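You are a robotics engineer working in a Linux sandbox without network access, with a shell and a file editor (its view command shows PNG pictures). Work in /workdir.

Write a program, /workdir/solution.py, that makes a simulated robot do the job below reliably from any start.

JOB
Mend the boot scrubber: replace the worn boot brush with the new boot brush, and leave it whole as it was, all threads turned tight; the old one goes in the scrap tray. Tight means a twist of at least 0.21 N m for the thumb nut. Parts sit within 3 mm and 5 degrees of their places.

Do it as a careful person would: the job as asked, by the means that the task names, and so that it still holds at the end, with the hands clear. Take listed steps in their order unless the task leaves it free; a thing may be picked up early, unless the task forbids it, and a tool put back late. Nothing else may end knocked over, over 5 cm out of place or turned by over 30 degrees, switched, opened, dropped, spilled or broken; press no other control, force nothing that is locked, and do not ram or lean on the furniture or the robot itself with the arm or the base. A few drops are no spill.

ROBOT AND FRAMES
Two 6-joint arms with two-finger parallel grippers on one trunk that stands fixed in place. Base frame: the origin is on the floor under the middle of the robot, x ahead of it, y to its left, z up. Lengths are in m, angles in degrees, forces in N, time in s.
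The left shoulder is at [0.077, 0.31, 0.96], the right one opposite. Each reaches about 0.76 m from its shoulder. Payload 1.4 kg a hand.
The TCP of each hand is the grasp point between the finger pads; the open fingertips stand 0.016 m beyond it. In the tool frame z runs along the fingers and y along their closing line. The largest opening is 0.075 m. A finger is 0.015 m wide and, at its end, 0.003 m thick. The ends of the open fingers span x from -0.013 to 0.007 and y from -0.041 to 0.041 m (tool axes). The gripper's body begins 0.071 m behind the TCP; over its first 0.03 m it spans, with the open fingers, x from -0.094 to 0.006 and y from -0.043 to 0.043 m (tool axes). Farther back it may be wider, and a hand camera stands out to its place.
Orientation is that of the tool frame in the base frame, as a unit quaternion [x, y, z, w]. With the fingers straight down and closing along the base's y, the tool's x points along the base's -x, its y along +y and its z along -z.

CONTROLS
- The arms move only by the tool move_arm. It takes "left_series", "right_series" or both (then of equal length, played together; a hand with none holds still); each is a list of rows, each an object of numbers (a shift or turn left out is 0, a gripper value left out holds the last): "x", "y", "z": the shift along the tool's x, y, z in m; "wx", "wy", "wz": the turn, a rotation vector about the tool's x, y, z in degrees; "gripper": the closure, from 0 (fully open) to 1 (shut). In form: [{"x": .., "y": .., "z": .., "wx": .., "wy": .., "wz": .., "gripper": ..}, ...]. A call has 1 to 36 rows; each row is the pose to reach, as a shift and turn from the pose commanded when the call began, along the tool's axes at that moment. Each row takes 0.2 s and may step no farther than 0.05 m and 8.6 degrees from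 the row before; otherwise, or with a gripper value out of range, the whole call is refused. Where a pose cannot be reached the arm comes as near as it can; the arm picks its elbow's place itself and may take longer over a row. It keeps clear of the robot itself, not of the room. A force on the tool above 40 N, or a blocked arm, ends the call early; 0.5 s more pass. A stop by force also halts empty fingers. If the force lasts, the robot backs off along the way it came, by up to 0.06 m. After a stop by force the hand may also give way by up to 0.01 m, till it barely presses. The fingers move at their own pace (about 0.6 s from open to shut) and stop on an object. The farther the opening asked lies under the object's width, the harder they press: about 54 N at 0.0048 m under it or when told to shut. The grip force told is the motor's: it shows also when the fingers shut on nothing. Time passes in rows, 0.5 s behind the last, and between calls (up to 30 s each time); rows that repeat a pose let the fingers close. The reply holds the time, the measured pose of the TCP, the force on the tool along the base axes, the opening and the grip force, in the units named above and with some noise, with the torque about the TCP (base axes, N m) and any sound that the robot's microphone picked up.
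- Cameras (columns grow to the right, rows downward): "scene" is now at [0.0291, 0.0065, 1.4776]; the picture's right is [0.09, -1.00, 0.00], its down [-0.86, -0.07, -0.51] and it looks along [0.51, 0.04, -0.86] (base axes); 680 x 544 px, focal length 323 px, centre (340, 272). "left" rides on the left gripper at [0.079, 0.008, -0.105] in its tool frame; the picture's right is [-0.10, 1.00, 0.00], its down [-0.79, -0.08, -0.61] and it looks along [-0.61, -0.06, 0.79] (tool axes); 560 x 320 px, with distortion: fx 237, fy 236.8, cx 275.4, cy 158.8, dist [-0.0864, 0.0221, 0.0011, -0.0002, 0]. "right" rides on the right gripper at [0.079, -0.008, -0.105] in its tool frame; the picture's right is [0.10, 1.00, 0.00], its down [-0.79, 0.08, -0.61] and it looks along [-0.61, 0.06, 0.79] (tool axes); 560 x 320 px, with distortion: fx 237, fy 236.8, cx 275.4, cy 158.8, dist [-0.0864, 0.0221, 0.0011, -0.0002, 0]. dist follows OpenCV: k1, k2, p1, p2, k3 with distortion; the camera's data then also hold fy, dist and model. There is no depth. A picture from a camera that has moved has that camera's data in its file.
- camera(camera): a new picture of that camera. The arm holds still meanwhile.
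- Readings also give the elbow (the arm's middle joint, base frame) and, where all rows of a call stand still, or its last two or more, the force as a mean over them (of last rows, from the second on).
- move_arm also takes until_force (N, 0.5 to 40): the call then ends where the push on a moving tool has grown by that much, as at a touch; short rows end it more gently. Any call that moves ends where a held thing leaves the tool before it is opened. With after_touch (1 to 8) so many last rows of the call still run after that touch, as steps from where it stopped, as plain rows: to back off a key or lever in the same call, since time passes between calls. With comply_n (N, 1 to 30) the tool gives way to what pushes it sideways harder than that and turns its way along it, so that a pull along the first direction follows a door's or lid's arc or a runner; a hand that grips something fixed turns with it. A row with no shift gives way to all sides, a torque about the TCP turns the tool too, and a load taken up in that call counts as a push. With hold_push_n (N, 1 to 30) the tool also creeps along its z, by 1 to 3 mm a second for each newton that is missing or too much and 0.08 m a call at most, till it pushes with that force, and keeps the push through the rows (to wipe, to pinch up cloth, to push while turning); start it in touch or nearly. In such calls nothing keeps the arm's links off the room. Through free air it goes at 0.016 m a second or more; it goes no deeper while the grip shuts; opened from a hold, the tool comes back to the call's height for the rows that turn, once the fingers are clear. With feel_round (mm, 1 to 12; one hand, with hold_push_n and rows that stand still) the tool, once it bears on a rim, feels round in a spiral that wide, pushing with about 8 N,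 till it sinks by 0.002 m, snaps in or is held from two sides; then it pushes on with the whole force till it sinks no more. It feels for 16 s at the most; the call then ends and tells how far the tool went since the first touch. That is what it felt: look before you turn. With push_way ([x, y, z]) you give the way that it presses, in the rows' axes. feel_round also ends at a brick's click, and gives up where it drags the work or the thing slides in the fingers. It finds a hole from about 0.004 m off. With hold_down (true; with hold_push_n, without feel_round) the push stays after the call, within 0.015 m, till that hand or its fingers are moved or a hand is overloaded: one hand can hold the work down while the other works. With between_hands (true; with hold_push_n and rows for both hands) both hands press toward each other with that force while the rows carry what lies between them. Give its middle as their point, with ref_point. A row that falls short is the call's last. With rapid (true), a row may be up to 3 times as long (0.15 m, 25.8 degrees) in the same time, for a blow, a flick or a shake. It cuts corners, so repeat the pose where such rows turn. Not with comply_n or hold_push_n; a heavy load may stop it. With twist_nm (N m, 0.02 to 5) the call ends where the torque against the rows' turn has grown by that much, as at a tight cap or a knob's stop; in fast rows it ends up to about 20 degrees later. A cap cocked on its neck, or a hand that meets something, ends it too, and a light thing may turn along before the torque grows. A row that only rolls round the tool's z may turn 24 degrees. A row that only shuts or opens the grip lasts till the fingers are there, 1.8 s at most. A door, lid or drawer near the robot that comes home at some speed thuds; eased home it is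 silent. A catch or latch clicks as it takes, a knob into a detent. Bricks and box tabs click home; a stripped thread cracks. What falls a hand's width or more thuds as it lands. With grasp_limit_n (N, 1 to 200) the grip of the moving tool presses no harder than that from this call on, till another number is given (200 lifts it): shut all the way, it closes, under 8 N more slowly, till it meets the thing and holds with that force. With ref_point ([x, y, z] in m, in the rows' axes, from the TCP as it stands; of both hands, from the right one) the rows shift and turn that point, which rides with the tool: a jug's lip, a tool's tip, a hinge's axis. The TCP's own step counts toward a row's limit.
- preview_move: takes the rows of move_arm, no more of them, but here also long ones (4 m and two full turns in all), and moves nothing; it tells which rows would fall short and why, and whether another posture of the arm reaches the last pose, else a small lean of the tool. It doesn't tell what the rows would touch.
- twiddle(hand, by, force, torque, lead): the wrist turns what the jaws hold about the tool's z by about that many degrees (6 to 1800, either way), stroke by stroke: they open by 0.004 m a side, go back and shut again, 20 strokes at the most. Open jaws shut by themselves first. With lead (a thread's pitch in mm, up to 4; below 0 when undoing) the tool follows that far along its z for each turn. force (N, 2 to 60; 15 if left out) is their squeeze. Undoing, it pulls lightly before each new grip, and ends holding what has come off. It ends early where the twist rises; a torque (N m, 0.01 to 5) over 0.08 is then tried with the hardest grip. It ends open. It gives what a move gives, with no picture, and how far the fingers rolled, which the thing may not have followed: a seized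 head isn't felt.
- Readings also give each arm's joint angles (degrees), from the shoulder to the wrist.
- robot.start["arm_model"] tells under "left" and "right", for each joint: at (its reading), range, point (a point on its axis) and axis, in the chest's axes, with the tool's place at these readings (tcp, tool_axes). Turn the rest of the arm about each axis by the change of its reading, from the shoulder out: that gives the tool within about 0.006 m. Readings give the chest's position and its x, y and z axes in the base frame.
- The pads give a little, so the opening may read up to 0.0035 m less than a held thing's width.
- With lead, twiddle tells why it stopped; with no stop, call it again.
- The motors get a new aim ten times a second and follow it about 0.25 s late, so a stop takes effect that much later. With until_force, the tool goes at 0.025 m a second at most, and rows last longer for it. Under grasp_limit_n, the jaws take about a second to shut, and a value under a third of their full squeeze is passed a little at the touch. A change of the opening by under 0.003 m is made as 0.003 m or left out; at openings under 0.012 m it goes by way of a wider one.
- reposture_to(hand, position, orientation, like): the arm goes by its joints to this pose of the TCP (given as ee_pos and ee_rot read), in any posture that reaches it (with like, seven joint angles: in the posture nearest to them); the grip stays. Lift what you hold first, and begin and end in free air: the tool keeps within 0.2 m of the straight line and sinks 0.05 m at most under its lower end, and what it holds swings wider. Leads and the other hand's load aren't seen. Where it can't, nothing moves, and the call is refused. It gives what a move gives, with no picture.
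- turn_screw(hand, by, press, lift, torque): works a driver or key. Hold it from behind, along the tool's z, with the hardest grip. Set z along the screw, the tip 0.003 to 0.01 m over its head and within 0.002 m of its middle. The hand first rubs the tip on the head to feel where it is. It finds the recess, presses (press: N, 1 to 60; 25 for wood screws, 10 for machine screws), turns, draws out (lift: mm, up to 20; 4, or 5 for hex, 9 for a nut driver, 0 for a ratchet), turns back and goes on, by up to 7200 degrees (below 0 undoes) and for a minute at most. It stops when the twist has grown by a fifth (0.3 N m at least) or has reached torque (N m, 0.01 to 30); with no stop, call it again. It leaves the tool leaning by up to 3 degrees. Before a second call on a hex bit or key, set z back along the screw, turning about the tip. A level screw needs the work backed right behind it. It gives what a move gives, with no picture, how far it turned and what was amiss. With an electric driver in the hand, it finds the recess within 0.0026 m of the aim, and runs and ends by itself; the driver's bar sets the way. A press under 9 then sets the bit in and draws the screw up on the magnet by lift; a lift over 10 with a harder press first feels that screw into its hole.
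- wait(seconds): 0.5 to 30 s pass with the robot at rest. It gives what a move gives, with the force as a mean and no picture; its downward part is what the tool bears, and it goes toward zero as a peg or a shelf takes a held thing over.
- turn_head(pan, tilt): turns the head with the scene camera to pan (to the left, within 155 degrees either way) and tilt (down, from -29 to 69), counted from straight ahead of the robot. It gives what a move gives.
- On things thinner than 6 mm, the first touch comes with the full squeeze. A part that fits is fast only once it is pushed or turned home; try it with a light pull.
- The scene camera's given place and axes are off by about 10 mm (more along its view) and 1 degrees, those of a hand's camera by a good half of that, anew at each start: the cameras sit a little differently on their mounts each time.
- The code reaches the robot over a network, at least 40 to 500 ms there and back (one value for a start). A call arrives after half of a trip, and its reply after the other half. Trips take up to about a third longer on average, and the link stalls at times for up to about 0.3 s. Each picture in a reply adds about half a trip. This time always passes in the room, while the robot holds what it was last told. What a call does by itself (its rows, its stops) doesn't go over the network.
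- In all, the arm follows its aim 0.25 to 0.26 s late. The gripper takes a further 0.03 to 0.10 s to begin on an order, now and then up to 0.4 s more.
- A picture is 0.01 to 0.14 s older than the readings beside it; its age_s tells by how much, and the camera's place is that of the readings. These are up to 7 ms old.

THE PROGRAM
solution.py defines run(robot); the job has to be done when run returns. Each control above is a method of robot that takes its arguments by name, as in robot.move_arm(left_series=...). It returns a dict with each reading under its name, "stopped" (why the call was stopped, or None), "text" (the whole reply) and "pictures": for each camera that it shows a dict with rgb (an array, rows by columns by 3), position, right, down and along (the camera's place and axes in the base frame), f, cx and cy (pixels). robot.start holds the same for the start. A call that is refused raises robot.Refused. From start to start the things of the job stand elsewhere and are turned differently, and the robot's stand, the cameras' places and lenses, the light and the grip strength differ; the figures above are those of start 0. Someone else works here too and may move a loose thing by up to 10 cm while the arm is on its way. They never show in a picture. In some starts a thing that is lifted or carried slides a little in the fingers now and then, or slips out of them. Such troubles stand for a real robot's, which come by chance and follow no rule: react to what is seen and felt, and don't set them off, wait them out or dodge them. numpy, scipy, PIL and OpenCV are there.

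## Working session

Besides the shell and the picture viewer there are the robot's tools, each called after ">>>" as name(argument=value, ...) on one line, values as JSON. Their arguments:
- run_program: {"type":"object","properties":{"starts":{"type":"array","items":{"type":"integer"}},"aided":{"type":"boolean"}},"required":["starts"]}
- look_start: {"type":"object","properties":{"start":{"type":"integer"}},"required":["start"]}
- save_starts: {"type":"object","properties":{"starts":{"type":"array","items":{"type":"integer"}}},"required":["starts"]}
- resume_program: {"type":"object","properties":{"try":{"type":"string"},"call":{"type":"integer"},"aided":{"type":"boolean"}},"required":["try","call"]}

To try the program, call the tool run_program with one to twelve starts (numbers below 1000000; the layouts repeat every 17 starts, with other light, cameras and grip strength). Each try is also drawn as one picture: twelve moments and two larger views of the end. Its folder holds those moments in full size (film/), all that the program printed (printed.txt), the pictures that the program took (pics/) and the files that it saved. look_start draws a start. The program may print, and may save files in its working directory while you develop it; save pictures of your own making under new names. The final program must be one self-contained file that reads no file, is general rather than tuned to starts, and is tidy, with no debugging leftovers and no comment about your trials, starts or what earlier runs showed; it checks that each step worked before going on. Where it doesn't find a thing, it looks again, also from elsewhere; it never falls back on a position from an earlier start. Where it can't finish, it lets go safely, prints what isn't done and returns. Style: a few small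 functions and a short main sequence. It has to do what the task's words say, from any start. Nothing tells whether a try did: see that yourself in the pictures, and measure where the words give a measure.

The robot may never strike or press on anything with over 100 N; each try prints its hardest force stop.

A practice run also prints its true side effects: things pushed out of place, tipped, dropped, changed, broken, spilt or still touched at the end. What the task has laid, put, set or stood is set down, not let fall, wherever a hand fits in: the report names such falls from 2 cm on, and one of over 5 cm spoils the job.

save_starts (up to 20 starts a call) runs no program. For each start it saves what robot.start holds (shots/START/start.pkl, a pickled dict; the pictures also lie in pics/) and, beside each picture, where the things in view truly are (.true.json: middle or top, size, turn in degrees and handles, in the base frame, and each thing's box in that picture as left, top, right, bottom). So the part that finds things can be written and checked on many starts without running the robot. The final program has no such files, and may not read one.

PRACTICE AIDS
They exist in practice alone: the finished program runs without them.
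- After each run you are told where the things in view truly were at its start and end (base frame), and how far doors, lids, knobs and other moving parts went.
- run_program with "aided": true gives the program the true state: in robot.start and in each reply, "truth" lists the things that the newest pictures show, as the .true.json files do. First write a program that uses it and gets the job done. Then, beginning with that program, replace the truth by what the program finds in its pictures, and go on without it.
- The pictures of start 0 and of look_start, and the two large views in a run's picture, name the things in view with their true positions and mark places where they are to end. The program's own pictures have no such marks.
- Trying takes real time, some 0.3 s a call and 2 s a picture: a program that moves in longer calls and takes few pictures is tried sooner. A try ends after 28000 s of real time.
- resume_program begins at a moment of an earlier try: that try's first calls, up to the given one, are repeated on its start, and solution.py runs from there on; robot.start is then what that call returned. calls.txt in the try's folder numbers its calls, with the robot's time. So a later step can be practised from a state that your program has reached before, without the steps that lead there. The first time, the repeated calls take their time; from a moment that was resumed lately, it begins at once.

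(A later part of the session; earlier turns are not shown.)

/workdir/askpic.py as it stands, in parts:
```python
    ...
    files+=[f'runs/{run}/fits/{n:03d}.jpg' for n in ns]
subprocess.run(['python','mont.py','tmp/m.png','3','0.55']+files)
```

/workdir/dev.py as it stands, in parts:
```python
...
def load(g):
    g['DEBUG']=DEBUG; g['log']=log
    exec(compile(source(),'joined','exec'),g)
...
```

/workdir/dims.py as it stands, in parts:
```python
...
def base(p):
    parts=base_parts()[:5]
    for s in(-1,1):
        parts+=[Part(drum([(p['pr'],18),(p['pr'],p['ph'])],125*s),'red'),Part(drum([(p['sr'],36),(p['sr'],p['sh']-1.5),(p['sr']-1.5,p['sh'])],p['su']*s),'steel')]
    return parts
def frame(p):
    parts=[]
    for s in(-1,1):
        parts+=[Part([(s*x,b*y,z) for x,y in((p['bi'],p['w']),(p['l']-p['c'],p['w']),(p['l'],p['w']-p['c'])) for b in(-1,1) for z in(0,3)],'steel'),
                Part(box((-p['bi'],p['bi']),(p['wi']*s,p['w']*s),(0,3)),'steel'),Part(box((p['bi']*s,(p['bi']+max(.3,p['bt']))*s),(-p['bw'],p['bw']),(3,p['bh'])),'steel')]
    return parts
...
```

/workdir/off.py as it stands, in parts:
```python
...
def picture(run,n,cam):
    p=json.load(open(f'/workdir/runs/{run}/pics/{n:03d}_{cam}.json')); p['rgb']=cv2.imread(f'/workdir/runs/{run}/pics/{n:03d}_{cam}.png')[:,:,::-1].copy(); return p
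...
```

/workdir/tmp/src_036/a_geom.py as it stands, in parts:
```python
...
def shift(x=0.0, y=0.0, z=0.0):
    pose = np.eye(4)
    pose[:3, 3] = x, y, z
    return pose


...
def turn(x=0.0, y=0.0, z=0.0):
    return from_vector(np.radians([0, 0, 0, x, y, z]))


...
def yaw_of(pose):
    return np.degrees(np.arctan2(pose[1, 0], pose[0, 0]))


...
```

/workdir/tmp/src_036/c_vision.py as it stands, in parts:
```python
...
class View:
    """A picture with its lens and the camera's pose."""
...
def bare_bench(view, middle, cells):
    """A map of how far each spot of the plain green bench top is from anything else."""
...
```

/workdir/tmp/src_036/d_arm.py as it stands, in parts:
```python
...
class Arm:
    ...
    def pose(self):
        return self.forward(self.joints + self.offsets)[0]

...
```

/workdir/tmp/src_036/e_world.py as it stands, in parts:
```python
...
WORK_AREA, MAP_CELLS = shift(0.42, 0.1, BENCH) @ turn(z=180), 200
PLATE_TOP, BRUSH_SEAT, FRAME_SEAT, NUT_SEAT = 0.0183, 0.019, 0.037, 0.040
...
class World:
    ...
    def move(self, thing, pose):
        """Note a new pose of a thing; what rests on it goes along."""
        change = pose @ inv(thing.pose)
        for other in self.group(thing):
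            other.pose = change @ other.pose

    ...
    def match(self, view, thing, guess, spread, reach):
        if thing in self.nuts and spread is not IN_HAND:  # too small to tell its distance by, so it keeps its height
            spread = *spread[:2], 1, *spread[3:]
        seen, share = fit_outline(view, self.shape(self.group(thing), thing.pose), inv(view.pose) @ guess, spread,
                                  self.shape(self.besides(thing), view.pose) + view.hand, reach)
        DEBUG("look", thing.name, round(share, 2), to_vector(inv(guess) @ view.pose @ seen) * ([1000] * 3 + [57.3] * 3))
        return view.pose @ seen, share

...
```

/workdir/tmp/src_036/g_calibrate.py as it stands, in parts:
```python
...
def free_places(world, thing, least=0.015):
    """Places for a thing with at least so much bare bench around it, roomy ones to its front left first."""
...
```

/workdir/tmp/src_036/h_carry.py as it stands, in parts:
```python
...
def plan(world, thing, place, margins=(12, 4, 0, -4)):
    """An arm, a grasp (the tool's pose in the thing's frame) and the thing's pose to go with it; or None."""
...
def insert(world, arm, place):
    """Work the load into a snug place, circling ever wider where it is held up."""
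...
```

>>> run_program(starts=[82,83,84,85,86,87,88,89,90,91,92,93])

```text
start 82: the program ran to its end; ended at 1063 s after 587 calls; force stops 0; side effects: none; picture: runs/036_start82/film.png
truly, at the start (base frame, m): scrubber base middle [0.333, -0.05, 0.819], turned -77.0 degrees; new boot brush middle [0.357, 0.219, 0.802], turned -3.0 degrees; scraper frame middle [0.333, -0.05, 0.828], turned -77.0 degrees; thumb nut middle [0.306, 0.072, 0.828], turned -77.0 degrees; thumb nut middle [0.361, -0.172, 0.828], turned -77.0 degrees; worn boot brush middle [0.333, -0.05, 0.818], turned -77.0 degrees; scrap top [0.363, -0.329, 0.784], turned -92.0 degrees; scrap tray middle [0.363, -0.329, 0.795], turned -92.0 degrees; scrubber leaflet middle [0.598, -0.085, 0.913], turned -89.0 degrees; right bench drawer middle [0.356, -0.287, 0.662], slid to 0.0 (shut 0.0, open 0.33); middle bench drawer middle [0.356, 0.22, 0.662], slid to 0.0 (shut 0.0, open 0.33); sole brush middle [0.5, -0.48, 0.797], turned -70.0 degrees
truly, at the end (base frame, m): scrubber base middle [0.334, -0.05, 0.819], turned -77.0 degrees; new boot brush middle [0.334, -0.05, 0.821], turned -77.0 degrees; scraper frame middle [0.334, -0.051, 0.828], turned -77.0 degrees; thumb nut middle [0.306, 0.072, 0.828], turned -118.0 degrees; thumb nut middle [0.361, -0.172, 0.828], turned 170.0 degrees; worn boot brush middle [0.362, -0.332, 0.803], turned 178.0 degrees; scrap top [0.363, -0.329, 0.784], turned -92.0 degrees; scrap tray middle [0.363, -0.329, 0.795], turned -92.0 degrees; sole brush middle [0.5, -0.48, 0.797], turned -70.0 degrees; school shoe middle [0.571, 0.475, 0.815], turned 4.0 degrees; olive duster middle [0.556, 0.334, 0.793], its own corners [[0.618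, 0.396, 0.781], [0.499, 0.375, 0.782], [0.499, 0.304, 0.782], [0.62, 0.298, 0.782]], 36% lying open; school shoe middle [0.569, 0.585, 0.815], turned 4.0 degrees
truly, parts that move: right bench drawer slides from 0 (shut) to 330 (open) mm: 0 at the start, 0 to 0 on the way, 0 at the end; middle bench drawer slides from 0 (shut) to 330 (open) mm: 0 at the start, 0 to 0 on the way, 0 at the end; left small cupboard door turns from 0 (shut) to 112 (open) degrees: 0 at the start, 0 to 0 on the way, 0 at the end; right small cupboard door turns from 0 (shut) to 112 (open) degrees: 0 at the start, 0 to 0 on the way, 0 at the end; left bench drawer slides from 0 (shut) to 330 (open) mm: 0 at the start, 0 to 0 on the way, 0 at the end
Trying again: the new brush does not lie in its place.
The boot scrubber is mended.

start 83: the program ran to its end; ended at 1113 s after 666 calls; force stops 0; side effects: none; picture: runs/036_start83/film.png
truly, at the start (base frame, m): scrubber base middle [0.532, 0.142, 0.819], turned -104.0 degrees; new boot brush middle [0.519, 0.382, 0.802], turned 168.0 degrees; scraper frame middle [0.532, 0.142, 0.828], turned -104.0 degrees; thumb nut middle [0.563, 0.264, 0.828], turned -104.0 degrees; thumb nut middle [0.502, 0.021, 0.828], turned -104.0 degrees; worn boot brush middle [0.532, 0.142, 0.818], turned -104.0 degrees; scrap top [0.526, -0.2, 0.784], turned -91.0 degrees; scrap tray middle [0.526, -0.2, 0.795], turned -91.0 degrees; sole brush middle [0.7, -0.33, 0.797], turned -70.0 degrees; right bench drawer middle [0.556, -0.137, 0.662], slid to 0.0 (shut 0.0, open 0.33)
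truly, at the end (base frame, m): scrubber base middle [0.532, 0.142, 0.819], turned -104.0 degrees; new boot brush middle [0.533, 0.141, 0.821], turned 76.0 degrees; scraper frame middle [0.533, 0.142, 0.828], turned -104.0 degrees; thumb nut middle [0.563, 0.263, 0.828], turned -61.0 degrees; thumb nut middle [0.502, 0.021, 0.828], turned 143.0 degrees; worn boot brush middle [0.54, -0.201, 0.803], turned 179.0 degrees; scrap top [0.526, -0.2, 0.784], turned -91.0 degrees; scrap tray middle [0.526, -0.2, 0.795], turned -91.0 degrees
truly, parts that move: right bench drawer slides from 0 (shut) to 330 (open) mm: 0 at the start, 0 to 0 on the way, 0 at the end; middle bench drawer slides from 0 (shut) to 330 (open) mm: 0 at the start, 0 to 0 on the way, 0 at the end; left small cupboard door turns from 0 (shut) to 112 (open) degrees: 0 at the start, 0 to 0 on the way, 0 at the end; right small cupboard door turns from 0 (shut) to 112 (open) degrees: 0 at the start, 0 to 0 on the way, 0 at the end; left bench drawer slides from 0 (shut) to 330 (open) mm: 0 at the start, 0 to 0 on the way, 0 at the end
The boot scrubber is mended.

start 84: the program ran to its end; ended at 1075 s after 537 calls; force stops 0; side effects: none; picture: runs/036_start84/film.png
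truly, at the start (base frame, m): scrubber base middle [0.39, -0.082, 0.819], turned -104.0 degrees; new boot brush middle [0.395, 0.171, 0.802], turned -162.0 degrees; scraper frame middle [0.39, -0.082, 0.828], turned -104.0 degrees; thumb nut middle [0.42, 0.039, 0.828], turned -104.0 degrees; thumb nut middle [0.361, -0.203, 0.828], turned -104.0 degrees; worn boot brush middle [0.39, -0.082, 0.818], turned -104.0 degrees; scrap top [0.368, -0.345, 0.784], turned -90.0 degrees; scrap tray middle [0.368, -0.345, 0.795], turned -90.0 degrees; right bench drawer middle [0.406, -0.287, 0.662], slid to 0.0 (shut 0.0, open 0.33); olive duster middle [0.606, 0.334, 0.793], its own corners [[0.668, 0.396, 0.781], [0.549, 0.375, 0.782], [0.549, 0.304, 0.782], [0.67, 0.298, 0.782]], 36% lying open; school shoe middle [0.621, 0.475, 0.815], turned 4.0 degrees; scrubber leaflet middle [0.651, -0.063, 0.913], turned -90.0 degrees; middle bench drawer middle [0.406, 0.22, 0.662], slid to 0.0 (shut 0.0, open 0.33); school shoe middle [0.619, 0.585, 0.815], turned 4.0 degrees
truly, at the end (base frame, m): scrubber base middle [0.39, -0.082, 0.819], turned -104.0 degrees; new boot brush middle [0.39, -0.083, 0.821], turned 76.0 degrees; scraper frame middle [0.391, -0.083, 0.828], turned -104.0 degrees; thumb nut middle [0.42, 0.039, 0.828], turned 166.0 degrees; thumb nut middle [0.36, -0.203, 0.828], turned 134.0 degrees; worn boot brush middle [0.37, -0.346, 0.803], turned 179.0 degrees; scrap top [0.368, -0.345, 0.784], turned -90.0 degrees; scrap tray middle [0.368, -0.345, 0.795], turned -90.0 degrees; sole brush middle [0.55, -0.48, 0.797], turned -70.0 degrees; right bench drawer middle [0.406, -0.287, 0.662], slid to 0.0 (shut 0.0, open 0.33); school shoe middle [0.621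, 0.475, 0.815], turned 4.0 degrees; olive duster middle [0.606, 0.334, 0.793], its own corners [[0.668, 0.396, 0.781], [0.549, 0.375, 0.782], [0.549, 0.304, 0.782], [0.67, 0.298, 0.782]], 36% lying open
truly, parts that move: right bench drawer slides from 0 (shut) to 330 (open) mm: 0 at the start, 0 to 0 on the way, 0 at the end; middle bench drawer slides from 0 (shut) to 330 (open) mm: 0 at the start, 0 to 0 on the way, 0 at the end; right small cupboard door turns from 0 (shut) to 112 (open) degrees: 0 at the start, 0 to 0 on the way, 0 at the end; left bench drawer slides from 0 (shut) to 330 (open) mm: 0 at the start, 0 to 0 on the way, 0 at the end; left small cupboard door turns from 0 (shut) to 112 (open) degrees: 0 at the start, 0 to 0 on the way, 0 at the end
Trying again: the new brush has moved.
The boot scrubber is mended.

start 85: the program ran to its end; ended at 1016 s after 550 calls; force stops 0; side effects: none; picture: runs/036_start85/film.png
truly, at the start (base frame, m): scrubber base middle [0.438, -0.03, 0.819], turned -102.0 degrees; new boot brush middle [0.424, 0.309, 0.802], turned -112.0 degrees; scraper frame middle [0.438, -0.03, 0.828], turned -102.0 degrees; thumb nut middle [0.464, 0.092, 0.828], turned -102.0 degrees; thumb nut middle [0.411, -0.152, 0.828], turned -102.0 degrees; worn boot brush middle [0.438, -0.03, 0.818], turned -102.0 degrees; scrap top [0.442, -0.294, 0.784], turned -91.0 degrees; scrap tray middle [0.442, -0.294, 0.795], turned -91.0 degrees; right bench drawer middle [0.456, -0.237, 0.662], slid to 0.0 (shut 0.0, open 0.33); middle bench drawer middle [0.456, 0.27, 0.662], slid to 0.0 (shut 0.0, open 0.33); scrubber leaflet middle [0.695, -0.03, 0.913], turned -90.0 degrees
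truly, at the end (base frame, m): scrubber base middle [0.437, -0.03, 0.819], turned -102.0 degrees; new boot brush middle [0.438, -0.03, 0.821], turned 78.0 degrees; scraper frame middle [0.437, -0.031, 0.828], turned -102.0 degrees; thumb nut middle [0.464, 0.092, 0.828], turned 157.0 degrees; thumb nut middle [0.411, -0.152, 0.828], turned 116.0 degrees; worn boot brush middle [0.442, -0.297, 0.803], turned 178.0 degrees; scrap top [0.442, -0.294, 0.784], turned -91.0 degrees; scrap tray middle [0.442, -0.294, 0.795], turned -91.0 degrees; sole brush middle [0.6, -0.43, 0.797], turned -70.0 degrees
truly, parts that move: right bench drawer slides from 0 (shut) to 330 (open) mm: 0 at the start, 0 to 0 on the way, 0 at the end; middle bench drawer slides from 0 (shut) to 330 (open) mm: 0 at the start, 0 to 0 on the way, 0 at the end; left bench drawer slides from 0 (shut) to 330 (open) mm: 0 at the start, 0 to 0 on the way, 0 at the end; left small cupboard door turns from 0 (shut) to 112 (open) degrees: 0 at the start, 0 to 0 on the way, 0 at the end; right small cupboard door turns from 0 (shut) to 112 (open) degrees: 0 at the start, 0 to 0 on the way, 0 at the end
Trying again: the right nut is not where it was.
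The boot scrubber is mended.

start 86: the program ran to its end; ended at 876 s after 538 calls; force stops 0; side effects: none; picture: runs/036_start86/film.png
truly, at the start (base frame, m): scrubber base middle [0.304, 0.086, 0.819], turned -95.0 degrees; new boot brush middle [0.388, 0.396, 0.802], turned 9.0 degrees; scraper frame middle [0.304, 0.086, 0.828], turned -95.0 degrees; thumb nut middle [0.314, 0.21, 0.828], turned -95.0 degrees; thumb nut middle [0.293, -0.039, 0.828], turned -95.0 degrees; worn boot brush middle [0.304, 0.086, 0.818], turned -95.0 degrees; scrap top [0.353, -0.177, 0.784], turned -87.0 degrees; scrap tray middle [0.353, -0.177, 0.795], turned -87.0 degrees; scrubber leaflet middle [0.599, 0.057, 0.913], turned -90.0 degrees; middle bench drawer middle [0.356, 0.37, 0.662], slid to 0.0 (shut 0.0, open 0.33); olive duster middle [0.556, 0.484, 0.793], its own corners [[0.618, 0.546, 0.781], [0.5, 0.525, 0.782], [0.499, 0.454, 0.782], [0.62, 0.448, 0.782]], 36% lying open; left small cupboard door middle [0.724, 0.209, 1.002], turned to 0.0 degrees (shut 0.0, open 112.0); sole brush middle [0.5, -0.33, 0.797], turned -70.0 degrees
truly, at the end (base frame, m): scrubber base middle [0.303, 0.086, 0.819], turned -95.0 degrees; new boot brush middle [0.304, 0.085, 0.821], turned -95.0 degrees; scraper frame middle [0.303, 0.085, 0.828], turned -95.0 degrees; thumb nut middle [0.314, 0.21, 0.828], turned -170.0 degrees; thumb nut middle [0.293, -0.039, 0.828], turned -157.0 degrees; worn boot brush middle [0.354, -0.177, 0.803], turned -177.0 degrees; scrap top [0.353, -0.177, 0.784], turned -87.0 degrees; sole brush middle [0.5, -0.33, 0.797], turned -70.0 degrees; scrap tray middle [0.353, -0.177, 0.795], turned -87.0 degrees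; olive duster middle [0.556, 0.484, 0.793], its own corners [[0.618, 0.546, 0.781], [0.5, 0.525, 0.782], [0.499, 0.454, 0.782], [0.62, 0.448, 0.782]], 36% lying open; school shoe middle [0.571, 0.625, 0.815], turned 4.0 degrees
truly, parts that move: middle bench drawer slides from 0 (shut) to 330 (open) mm: 0 at the start, 0 to 0 on the way, 0 at the end; left small cupboard door turns from 0 (shut) to 112 (open) degrees: 0 at the start, 0 to 0 on the way, 0 at the end; right small cupboard door turns from 0 (shut) to 112 (open) degrees: 0 at the start, 0 to 0 on the way, 0 at the end; right bench drawer slides from 0 (shut) to 330 (open) mm: 0 at the start, 0 to 0 on the way, 0 at the end
The boot scrubber is mended.

start 87: the program ran to its end; ended at 1091 s after 600 calls; force stops 0; side effects: none; picture: runs/036_start87/film.png
truly, at the start (base frame, m): scrubber base middle [0.399, 0.114, 0.819], turned -91.0 degrees; new boot brush middle [0.426, 0.403, 0.802], turned 35.0 degrees; scraper frame middle [0.399, 0.114, 0.828], turned -91.0 degrees; thumb nut middle [0.402, 0.239, 0.828], turned -91.0 degrees; thumb nut middle [0.396, -0.011, 0.828], turned -91.0 degrees; worn boot brush middle [0.399, 0.114, 0.818], turned -91.0 degrees; scrap top [0.37, -0.197, 0.784], turned -84.0 degrees; scrap tray middle [0.37, -0.197, 0.795], turned -84.0 degrees; right bench drawer middle [0.406, -0.137, 0.662], slid to 0.0 (shut 0.0, open 0.33); middle bench drawer middle [0.406, 0.37, 0.662], slid to 0.0 (shut 0.0, open 0.33); scrubber leaflet middle [0.645, 0.079, 0.913], turned -88.0 degrees; sole brush middle [0.55, -0.33, 0.797], turned -70.0 degrees; olive duster middle [0.606, 0.484, 0.793], its own corners [[0.668, 0.546, 0.781],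 [0.55, 0.525, 0.782], [0.549, 0.454, 0.782], [0.67, 0.448, 0.782]], 36% lying open
truly, at the end (base frame, m): scrubber base middle [0.399, 0.114, 0.819], turned -91.0 degrees; new boot brush middle [0.399, 0.114, 0.821], turned -91.0 degrees; scraper frame middle [0.399, 0.113, 0.828], turned -92.0 degrees; thumb nut middle [0.402, 0.239, 0.828], turned -163.0 degrees; thumb nut middle [0.396, -0.011, 0.828], turned 149.0 degrees; worn boot brush middle [0.386, -0.2, 0.803], turned -174.0 degrees; scrap top [0.37, -0.197, 0.784], turned -84.0 degrees; scrap tray middle [0.37, -0.197, 0.795], turned -84.0 degrees; sole brush middle [0.55, -0.33, 0.797], turned -70.0 degrees; middle bench drawer middle [0.406, 0.37, 0.662], slid to 0.0 (shut 0.0, open 0.33); olive duster middle [0.606, 0.484, 0.793], its own corners [[0.668, 0.546, 0.781], [0.55, 0.525, 0.782], [0.549, 0.454, 0.782], [0.67, 0.448, 0.782]], 36% lying open
truly, parts that move: right bench drawer slides from 0 (shut) to 330 (open) mm: 0 at the start, 0 to 0 on the way, 0 at the end; middle bench drawer slides from 0 (shut) to 330 (open) mm: 0 at the start, 0 to 0 on the way, 0 at the end; left small cupboard door turns from 0 (shut) to 112 (open) degrees: 0 at the start, 0 to 0 on the way, 0 at the end; right small cupboard door turns from 0 (shut) to 112 (open) degrees: 0 at the start, 0 to 0 on the way, 0 at the end; left bench drawer slides from 0 (shut) to 330 (open) mm: 0 at the start, 0 to 0 on the way, 0 at the end
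Trying again: the worn brush is not in the fingers.
Trying again: the worn brush is not where it was.
Trying again: the worn brush is not where it was.
Trying again: the scraper frame has moved.
Trying again: the scraper frame is not in the fingers.
The boot scrubber is mended.

start 88: the program ran to its end; ended at 848 s after 521 calls; force stops 0; side effects: none; picture: runs/036_start88/film.png
truly, at the start (base frame, m): scrubber base middle [0.452, 0.017, 0.819], turned -87.0 degrees; new boot brush middle [0.511, 0.273, 0.802], turned 10.0 degrees; scraper frame middle [0.452, 0.017, 0.828], turned -87.0 degrees; thumb nut middle [0.444, 0.142, 0.828], turned -87.0 degrees; thumb nut middle [0.459, -0.108, 0.828], turned -87.0 degrees; worn boot brush middle [0.452, 0.017, 0.818], turned -87.0 degrees; scrap top [0.432, -0.292, 0.784], turned -89.0 degrees; scrap tray middle [0.432, -0.292, 0.795], turned -89.0 degrees; right bench drawer middle [0.456, -0.237, 0.662], slid to 0.0 (shut 0.0, open 0.33); middle bench drawer middle [0.456, 0.27, 0.662], slid to 0.0 (shut 0.0, open 0.33)
truly, at the end (base frame, m): scrubber base middle [0.452, 0.017, 0.819], turned -86.0 degrees; new boot brush middle [0.451, 0.017, 0.821], turned -86.0 degrees; scraper frame middle [0.451, 0.017, 0.828], turned -86.0 degrees; thumb nut middle [0.444, 0.142, 0.828], turned -139.0 degrees; thumb nut middle [0.46, -0.107, 0.828], turned 149.0 degrees; worn boot brush middle [0.432, -0.293, 0.803], turned -179.0 degrees; scrap top [0.432, -0.292, 0.784], turned -89.0 degrees; scrap tray middle [0.432, -0.292, 0.795], turned -89.0 degrees; sole brush middle [0.6, -0.43, 0.797], turned -70.0 degrees
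truly, parts that move: right bench drawer slides from 0 (shut) to 330 (open) mm: 0 at the start, 0 to 0 on the way, 0 at the end; middle bench drawer slides from 0 (shut) to 330 (open) mm: 0 at the start, 0 to 0 on the way, 0 at the end; left small cupboard door turns from 0 (shut) to 112 (open) degrees: 0 at the start, 0 to 0 on the way, 0 at the end; right small cupboard door turns from 0 (shut) to 112 (open) degrees: 0 at the start, 0 to 0 on the way, 0 at the end; left bench drawer slides from 0 (shut) to 330 (open) mm: 0 at the start, 0 to 0 on the way, 0 at the end
The boot scrubber is mended.

start 89: the program ran to its end; ended at 1071 s after 624 calls; force stops 0; side effects: none; picture: runs/036_start89/film.png
truly, at the start (base frame, m): scrubber base middle [0.506, 0.064, 0.819], turned -100.0 degrees; new boot brush middle [0.563, 0.328, 0.802], turned -22.0 degrees; scraper frame middle [0.506, 0.064, 0.828], turned -100.0 degrees; thumb nut middle [0.527, 0.187, 0.828], turned -100.0 degrees; thumb nut middle [0.486, -0.06, 0.828], turned -100.0 degrees; worn boot brush middle [0.506, 0.064, 0.818], turned -100.0 degrees; scrap tray middle [0.474, -0.292, 0.795], turned -92.0 degrees; right bench drawer middle [0.506, -0.187, 0.662], slid to 0.0 (shut 0.0, open 0.33)
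truly, at the end (base frame, m): scrubber base middle [0.507, 0.064, 0.819], turned -100.0 degrees; new boot brush middle [0.507, 0.063, 0.821], turned -100.0 degrees; scraper frame middle [0.507, 0.064, 0.828], turned -100.0 degrees; thumb nut middle [0.527, 0.187, 0.828], turned -134.0 degrees; thumb nut middle [0.486, -0.059, 0.828], turned -179.0 degrees; worn boot brush middle [0.487, -0.295, 0.803], turned 177.0 degrees; scrap top [0.474, -0.292, 0.784], turned -92.0 degrees; scrap tray middle [0.474, -0.292, 0.795], turned -92.0 degrees; sole brush middle [0.65, -0.38, 0.797], turned -70.0 degrees
truly, parts that move: right bench drawer slides from 0 (shut) to 330 (open) mm: 0 at the start, 0 to 0 on the way, 0 at the end; middle bench drawer slides from 0 (shut) to 330 (open) mm: 0 at the start, 0 to 0 on the way, 0 at the end; left small cupboard door turns from 0 (shut) to 112 (open) degrees: 0 at the start, 0 to 0 on the way, 0 at the end; right small cupboard door turns from 0 (shut) to 112 (open) degrees: 0 at the start, 0 to 0 on the way, 0 at the end
Trying again: the new brush is not in the fingers.
Trying again: the new brush is not in the fingers.
The boot scrubber is mended.

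start 90: the program ran to its end; ended at 995 s after 581 calls; force stops 0; side effects: none; picture: runs/036_start90/film.png
truly, at the start (base frame, m): scrubber base middle [0.428, 0.099, 0.819], turned -100.0 degrees; new boot brush middle [0.454, 0.406, 0.802], turned 123.0 degrees; scraper frame middle [0.428, 0.099, 0.828], turned -100.0 degrees; thumb nut middle [0.449, 0.222, 0.828], turned -100.0 degrees; thumb nut middle [0.407, -0.024, 0.828], turned -100.0 degrees; worn boot brush middle [0.428, 0.099, 0.818], turned -100.0 degrees; scrap top [0.457, -0.183, 0.784], turned -89.0 degrees; scrap tray middle [0.457, -0.183, 0.795], turned -89.0 degrees; sole brush middle [0.6, -0.33, 0.797], turned -70.0 degrees; right bench drawer middle [0.456, -0.137, 0.662], slid to 0.0 (shut 0.0, open 0.33); steel water bowl middle [0.78, -0.355, 0.813], turned -90.0 degrees; middle bench drawer middle [0.456, 0.37, 0.662], slid to 0.0 (shut 0.0, open 0.33); scrubber leaflet middle [0.684, 0.122, 0.913], turned -92.0 degrees
truly, at the end (base frame, m): scrubber base middle [0.428, 0.099, 0.819], turned -100.0 degrees; new boot brush middle [0.427, 0.098, 0.821], turned 80.0 degrees; scraper frame middle [0.428, 0.098, 0.828], turned -100.0 degrees; thumb nut middle [0.449, 0.222, 0.828], turned 165.0 degrees; thumb nut middle [0.407, -0.024, 0.828], turned -84.0 degrees; worn boot brush middle [0.458, -0.186, 0.803], turned -180.0 degrees; scrap top [0.457, -0.183, 0.784], turned -89.0 degrees; scrap tray middle [0.457, -0.183, 0.795], turned -89.0 degrees; sole brush middle [0.6, -0.33, 0.797], turned -70.0 degrees; middle bench drawer middle [0.456, 0.37, 0.662], slid to 0.0 (shut 0.0, open 0.33)
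truly, parts that move: right bench drawer slides from 0 (shut) to 330 (open) mm: 0 at the start, 0 to 0 on the way, 0 at the end; middle bench drawer slides from 0 (shut) to 330 (open) mm: 0 at the start, 0 to 0 on the way, 0 at the end; left small cupboard door turns from 0 (shut) to 112 (open) degrees: 0 at the start, 0 to 0 on the way, 0 at the end; right small cupboard door turns from 0 (shut) to 112 (open) degrees: 0 at the start, 0 to 0 on the way, 0 at the end
Trying again: the left nut is not where it was.
The boot scrubber is mended.

start 91: the program ran to its end; ended at 612 s after 324 calls; force stops 0; side effects: none; picture: runs/036_start91/film.png
truly, at the start (base frame, m): scrubber base middle [0.396, 0.043, 0.819], turned -97.0 degrees; new boot brush middle [0.345, 0.279, 0.802], turned -168.0 degrees; scraper frame middle [0.396, 0.043, 0.828], turned -97.0 degrees; thumb nut middle [0.411, 0.167, 0.828], turned -97.0 degrees; thumb nut middle [0.381, -0.081, 0.828], turned -97.0 degrees; worn boot brush middle [0.396, 0.043, 0.818], turned -97.0 degrees; scrap top [0.387, -0.246, 0.784], turned -89.0 degrees; scrap tray middle [0.387, -0.246, 0.795], turned -89.0 degrees; right bench drawer middle [0.406, -0.187, 0.662], slid to 0.0 (shut 0.0, open 0.33); middle bench drawer middle [0.406, 0.32, 0.662], slid to 0.0 (shut 0.0, open 0.33); scrubber leaflet middle [0.649, -0.012, 0.913], turned -89.0 degrees
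truly, at the end (base frame, m): scrubber base middle [0.396, 0.043, 0.819], turned -97.0 degrees; new boot brush middle [0.345, 0.279, 0.802], turned -168.0 degrees; scraper frame middle [0.41, -0.468, 0.791], turned 150.0 degrees; thumb nut middle [0.349, 0.175, 0.807], turned -132.0 degrees; thumb nut middle [0.313, -0.073, 0.807], turned 139.0 degrees; worn boot brush middle [0.396, 0.043, 0.818], turned -97.0 degrees; scrap top [0.387, -0.246, 0.784], turned -89.0 degrees; scrap tray middle [0.387, -0.246, 0.795], turned -89.0 degrees; sole brush middle [0.55, -0.38, 0.797], turned -70.0 degrees; middle bench drawer middle [0.406, 0.32, 0.662], slid to 0.0 (shut 0.0, open 0.33); olive duster middle [0.606, 0.434, 0.793], its own corners [[0.668, 0.496, 0.781], [0.549, 0.475, 0.782], [0.549, 0.405, 0.782], [0.67, 0.399, 0.782]], 36% lying open; school shoe middle [0.621, 0.575, 0.815], turned 4.0 degrees
truly, parts that move: right bench drawer slides from 0 (shut) to 330 (open) mm: 0 at the start, 0 to 0 on the way, 0 at the end; middle bench drawer slides from 0 (shut) to 330 (open) mm: 0 at the start, 0 to 0 on the way, 0 at the end; left small cupboard door turns from 0 (shut) to 112 (open) degrees: 0 at the start, 0 to 0 on the way, 0 at the end; left bench drawer slides from 0 (shut) to 330 (open) mm: 0 at the start, 0 to 0 on the way, 0 at the end; right small cupboard door turns from 0 (shut) to 112 (open) degrees: 0 at the start, 0 to 0 on the way, 0 at the end
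Trying again: the scraper frame is not in the fingers.
Trying again: neither arm can bring the scraper frame to its place.
Trying again: neither arm can bring the scraper frame to its place.
Trying again: neither arm can bring the scraper frame to its place.
Trying again: neither arm can bring the scraper frame to its place.
Trying again: neither arm can bring the scraper frame to its place.
Trying again: neither arm can bring the scraper frame to its place.
Trying again: neither arm can bring the scraper frame to its place.
Trying again: neither arm can bring the scraper frame to its place.
Trying again: neither arm can bring the scraper frame to its place.
Stopped: the scraper frame is not in its place. Still to do: take off the scraper frame; put the worn brush in the scrap tray; fit the new brush; put the scraper frame back; screw the left nut tight; screw the right nut tight.

start 92: the program ran to its end; ended at 1116 s after 701 calls; force stops 0; side effects: none; picture: runs/036_start92/film.png
truly, at the start (base frame, m): scrubber base middle [0.452, 0.057, 0.819], turned -84.0 degrees; new boot brush middle [0.506, 0.345, 0.802], turned 76.0 degrees; scraper frame middle [0.452, 0.057, 0.828], turned -84.0 degrees; thumb nut middle [0.438, 0.181, 0.828], turned -84.0 degrees; thumb nut middle [0.465, -0.068, 0.828], turned -84.0 degrees; worn boot brush middle [0.452, 0.057, 0.818], turned -84.0 degrees; scrap top [0.415, -0.213, 0.784], turned -88.0 degrees; scrap tray middle [0.415, -0.213, 0.795], turned -88.0 degrees; right bench drawer middle [0.456, -0.137, 0.662], slid to 0.0 (shut 0.0, open 0.33); scrubber leaflet middle [0.685, -0.027, 0.913], turned -90.0 degrees; middle bench drawer middle [0.456, 0.37, 0.662], slid to 0.0 (shut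 0.0, open 0.33)
truly, at the end (base frame, m): scrubber base middle [0.452, 0.057, 0.819], turned -84.0 degrees; new boot brush middle [0.453, 0.056, 0.821], turned -84.0 degrees; scraper frame middle [0.453, 0.056, 0.828], turned -84.0 degrees; thumb nut middle [0.439, 0.181, 0.828], turned 158.0 degrees; thumb nut middle [0.466, -0.067, 0.828], turned 138.0 degrees; worn boot brush middle [0.422, -0.214, 0.803], turned -179.0 degrees; scrap top [0.415, -0.213, 0.784], turned -88.0 degrees; scrap tray middle [0.415, -0.213, 0.795], turned -88.0 degrees; middle bench drawer middle [0.456, 0.37, 0.662], slid to 0.0 (shut 0.0, open 0.33); sole brush middle [0.6, -0.33, 0.797], turned -70.0 degrees
truly, parts that move: right bench drawer slides from 0 (shut) to 330 (open) mm: 0 at the start, 0 to 0 on the way, 0 at the end; middle bench drawer slides from 0 (shut) to 330 (open) mm: 0 at the start, 0 to 0 on the way, 0 at the end; left small cupboard door turns from 0 (shut) to 112 (open) degrees: 0 at the start, 0 to 0 on the way, 0 at the end; right small cupboard door turns from 0 (shut) to 112 (open) degrees: 0 at the start, 0 to 0 on the way, 0 at the end
Trying again: the scraper frame has moved.
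Trying again: the right nut is not where it was.
Trying again: the right nut does not go into its place.
The boot scrubber is mended.

start 93: the program ran to its end; ended at 1121 s after 714 calls; force stops 0; side effects: none; picture: runs/036_start93/film.png
truly, at the start (base frame, m): scrubber base middle [0.513, 0.036, 0.819], turned -96.0 degrees; new boot brush middle [0.467, 0.331, 0.802], turned -40.0 degrees; scraper frame middle [0.513, 0.036, 0.828], turned -96.0 degrees; thumb nut middle [0.527, 0.16, 0.828], turned -96.0 degrees; thumb nut middle [0.499, -0.088, 0.828], turned -96.0 degrees; worn boot brush middle [0.513, 0.036, 0.818], turned -96.0 degrees; scrap top [0.475, -0.252, 0.784], turned -88.0 degrees; scrap tray middle [0.475, -0.252, 0.795], turned -88.0 degrees; right bench drawer middle [0.506, -0.187, 0.662], slid to 0.0 (shut 0.0, open 0.33)
truly, at the end (base frame, m): scrubber base middle [0.513, 0.036, 0.819], turned -96.0 degrees; new boot brush middle [0.513, 0.035, 0.821], turned -96.0 degrees; scraper frame middle [0.513, 0.035, 0.828], turned -97.0 degrees; thumb nut middle [0.527, 0.16, 0.828], turned 4.0 degrees; thumb nut middle [0.499, -0.088, 0.828], turned -46.0 degrees; worn boot brush middle [0.487, -0.255, 0.803], turned -179.0 degrees; scrap top [0.475, -0.252, 0.784], turned -88.0 degrees; scrap tray middle [0.475, -0.252, 0.795], turned -88.0 degrees
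truly, parts that move: right bench drawer slides from 0 (shut) to 330 (open) mm: 0 at the start, 0 to 0 on the way, 0 at the end; middle bench drawer slides from 0 (shut) to 330 (open) mm: 0 at the start, 0 to 0 on the way, 0 at the end; left small cupboard door turns from 0 (shut) to 112 (open) degrees: 0 at the start, 0 to 0 on the way, 0 at the end; right small cupboard door turns from 0 (shut) to 112 (open) degrees: 0 at the start, 0 to 0 on the way, 0 at the end; left bench drawer slides from 0 (shut) to 330 (open) mm: 0 at the start, 0 to 0 on the way, 0 at the end
Trying again: the scraper frame is not in the fingers.
The boot scrubber is mended.
```

View /workdir/runs/036_start91/film.png

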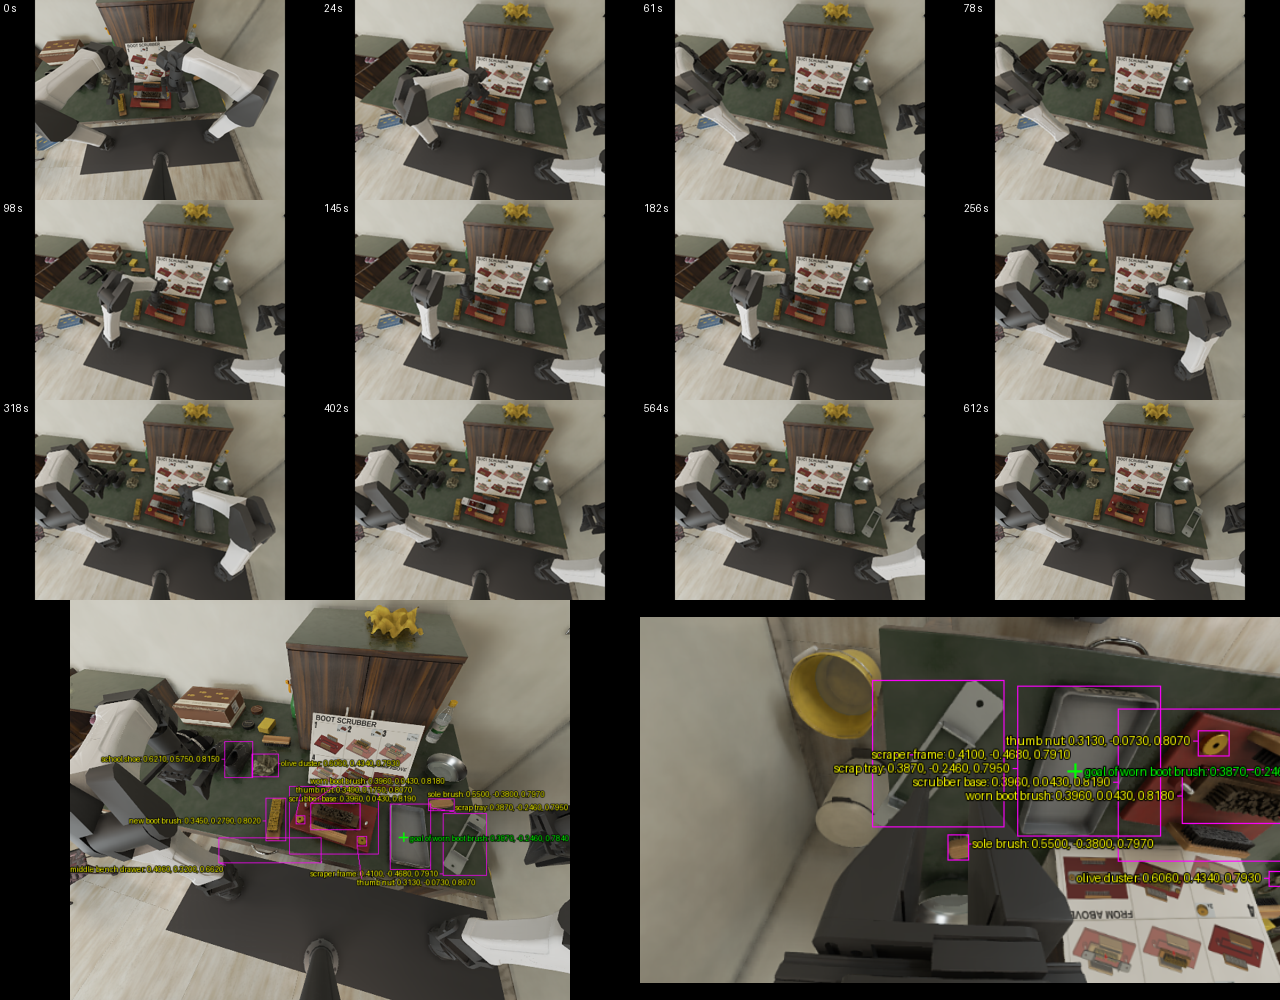

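```bash
cd /workdir && ls runs/036_start91 && ls runs/036_start91/pics | tail -5 && grep -n -i "camera\|turn_head" runs/036_start91/calls.txt | tail -45 | cut -c1-100 | head -20
```

```text
calls.txt
film
film.png
pics
printed.txt
solution.py
363_right.png
365_right.json
365_right.png
367_right.json
367_right.png
196:196 343.9 s camera
203:203 353.1 s camera
211:211 363.3 s camera
213:213 366.0 s camera
215:215 368.4 s camera
217:217 369.9 s camera
221:221 408.4 s camera
223:223 409.8 s camera
229:229 417.6 s camera
231:231 423.9 s camera
247:247 443.0 s camera
249:249 445.3 s camera
251:251 446.9 s camera
253:253 456.9 s camera
256:256 462.6 s camera
258:258 465.0 s camera
260:260 466.4 s camera
262:262 476.4 s camera
265:265 481.9 s camera
267:267 484.2 s camera
```

```bash
cd /workdir && sed -n 215,250p runs/036_start91/calls.txt | tr '\n' ';'; ls runs/036_start91/pics | grep scene | grep png; cat off.py | head -30
```

```text
215 368.4 s camera;216 369.9 s move_arm;217 369.9 s camera;218 402.1 s move_arm;219 403.1 s move_arm;220 408.3 s move_arm;221 408.4 s camera;222 409.7 s move_arm;223 409.8 s camera;224 411.7 s move_arm;225 412.9 s move_arm;226 414.1 s move_arm;227 415.0 s move_arm;228 417.6 s move_arm;229 417.6 s camera;230 423.8 s move_arm;231 423.9 s camera;232 425.7 s move_arm;233 426.9 s move_arm;234 428.1 s move_arm;235 429.3 s move_arm;236 430.5 s move_arm;237 431.5 s move_arm;238 432.4 s move_arm;239 433.4 s move_arm;240 434.6 s move_arm;241 436.2 s move_arm;242 437.0 s move_arm;243 437.9 s move_arm;244 440.3 s move_arm;245 441.7 s move_arm;246 442.9 s move_arm;247 443.0 s camera;248 445.2 s move_arm;249 445.3 s camera;250 446.8 s move_arm;000_scene.png
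012_scene.png
047_scene.png
050_scene.png
056_scene.png
226_scene.png
"""offline world from a run's saved state; arm put at a saved picture's pose"""
import sys; sys.path.insert(0,'/workdir')
import pickle,json,numpy as np,dev,cv2
dev.load(globals()); dev.SAVE[0]=False
def log(*a):
    with np.printoptions(precision=2,suppress=True,linewidth=200): print(*a)
dev.log=log
def world_at(run,state):
    st=pickle.load(open(f'/workdir/runs/{run}/state_{state}.pkl','rb'))
    class R: start=pickle.load(open(f'/workdir/runs/{run}/start.pkl','rb'))
    w=World(R); w.told={a.name:a.mount for a in w.arms}; th=lambda i: None if i is None else w.things[i]
    for a,d in zip(w.arms,st['arms']): d.pop('limits',0); a.__dict__.update(d); a.load=th(a.load)
    for t,(p,h,*s) in zip(w.things,st['poses']): t.pose=p; t.host=th(h); t.seated=bool(s and s[0])
    w.__dict__.update(st['extra']); return w
def picture(run,n,cam):
    p=json.load(open(f'/workdir/runs/{run}/pics/{n:03d}_{cam}.json')); p['rgb']=cv2.imread(f'/workdir/runs/{run}/pics/{n:03d}_{cam}.png')[:,:,::-1].copy(); return p
def view_at(w,run,n,cam,opening):
    v=View(picture(run,n,cam)); a=w.arms[cam=='right']
    off=a.offsets; a.offsets=off*0; a.joints=a.solve(v.pose@inv(w.told[cam])); a.offsets=off; a.opening=opening
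    v.pose=a.pose@a.mount; v.hand=[p.at(inv(a.mount)) for p in hand_parts(opening,a.side)]; return a,v
def fit_input(run,n):
    d,P,guess,spread,O,reach=pickle.load(open(f'/workdir/runs/{run}/fits/{n:03d}.pkl','rb'))
    v=View.__new__(View); v.__dict__.update(d); v.rgb=cv2.imread(f'/workdir/runs/{run}/'+d['file'])[:,:,::-1].copy()
    v.colour=cv2.GaussianBlur((v.rgb@OPPONENT.T).astype(np.float32),(0,0),.6)
    def mk(d): p=Part.__new__(Part); p.__dict__.update(d); return p
    return v,[mk(p) for p in P],guess,spread,[mk(p) for p in O],reach
def vec(M): return to_vector(M)*([1000]*3+[57.3]*3)
```

```bash
cd /workdir && cat > tmp/s91.py <<'E'
import sys; sys.path.insert(0,'/workdir')
from off import *
import time
class R: start=pickle.load(open('shots/6/start.pkl','rb'))
w=World(R); v=View(picture('036_start91',226,'scene'))
w.move(w.base,shift(.396,.043,.78)@turn(z=-97)); w.move(w.tray,shift(.387,-.246,.78)@turn(z=-89)); w.move(w.new,shift(.345,.279,.78)@turn(z=-168))
for n in w.nuts: n.pose=w.base.pose@shift(w.seats[n][0,3],-.068,PLATE_TOP)
seen=w.base.pose.copy()
p,s=w.match(v,w.base,seen,(20,20,20,2,2,2),20); print(s); v.pose=seen@inv(p)@v.pose
w.bare=bare_bench(v,WORK_AREA,200)
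P=list(free_places(w,w.frame)); print(len(P))
for i,p in enumerate(P[:25]):
    t=time.time(); r=[plan(w,w.frame,p,[m]) for m in (4,0)]; print(i,(p.pose[:2,3]*1000).round(),round(yaw_of(p.pose)),[x and x[0].name for x in r],round(time.time()-t,1))
    if r[0]: break
w.frame.pose=shift(.41,-.468,.78)@turn(z=150); w.frame.host=None
print(plan(w,w.frame,p))
cv2.imwrite('tmp/m.png',np.hstack([cv2.resize(np.uint8(np.clip(w.bare*4000,0,255)),(544,544))[...,None].repeat(3,2),v.rgb[:,:,::-1]]))
E
python tmp/s91.py 2>&1 | cut -c1-150
```

```text
look scrubber 0.94 [ 4.77 12.53 10.99  1.43  0.16 -0.58] fit 0
0.9386973180076629
33
plan scraper frame left 5 -0.012 -61.394621589606956 -70.20508105064887
plan scraper frame left 5 -0.012 -61.394621589606956 -70.20508105064887
0 [408. 448.] -45 ['left', 'left'] 0.1
None
```

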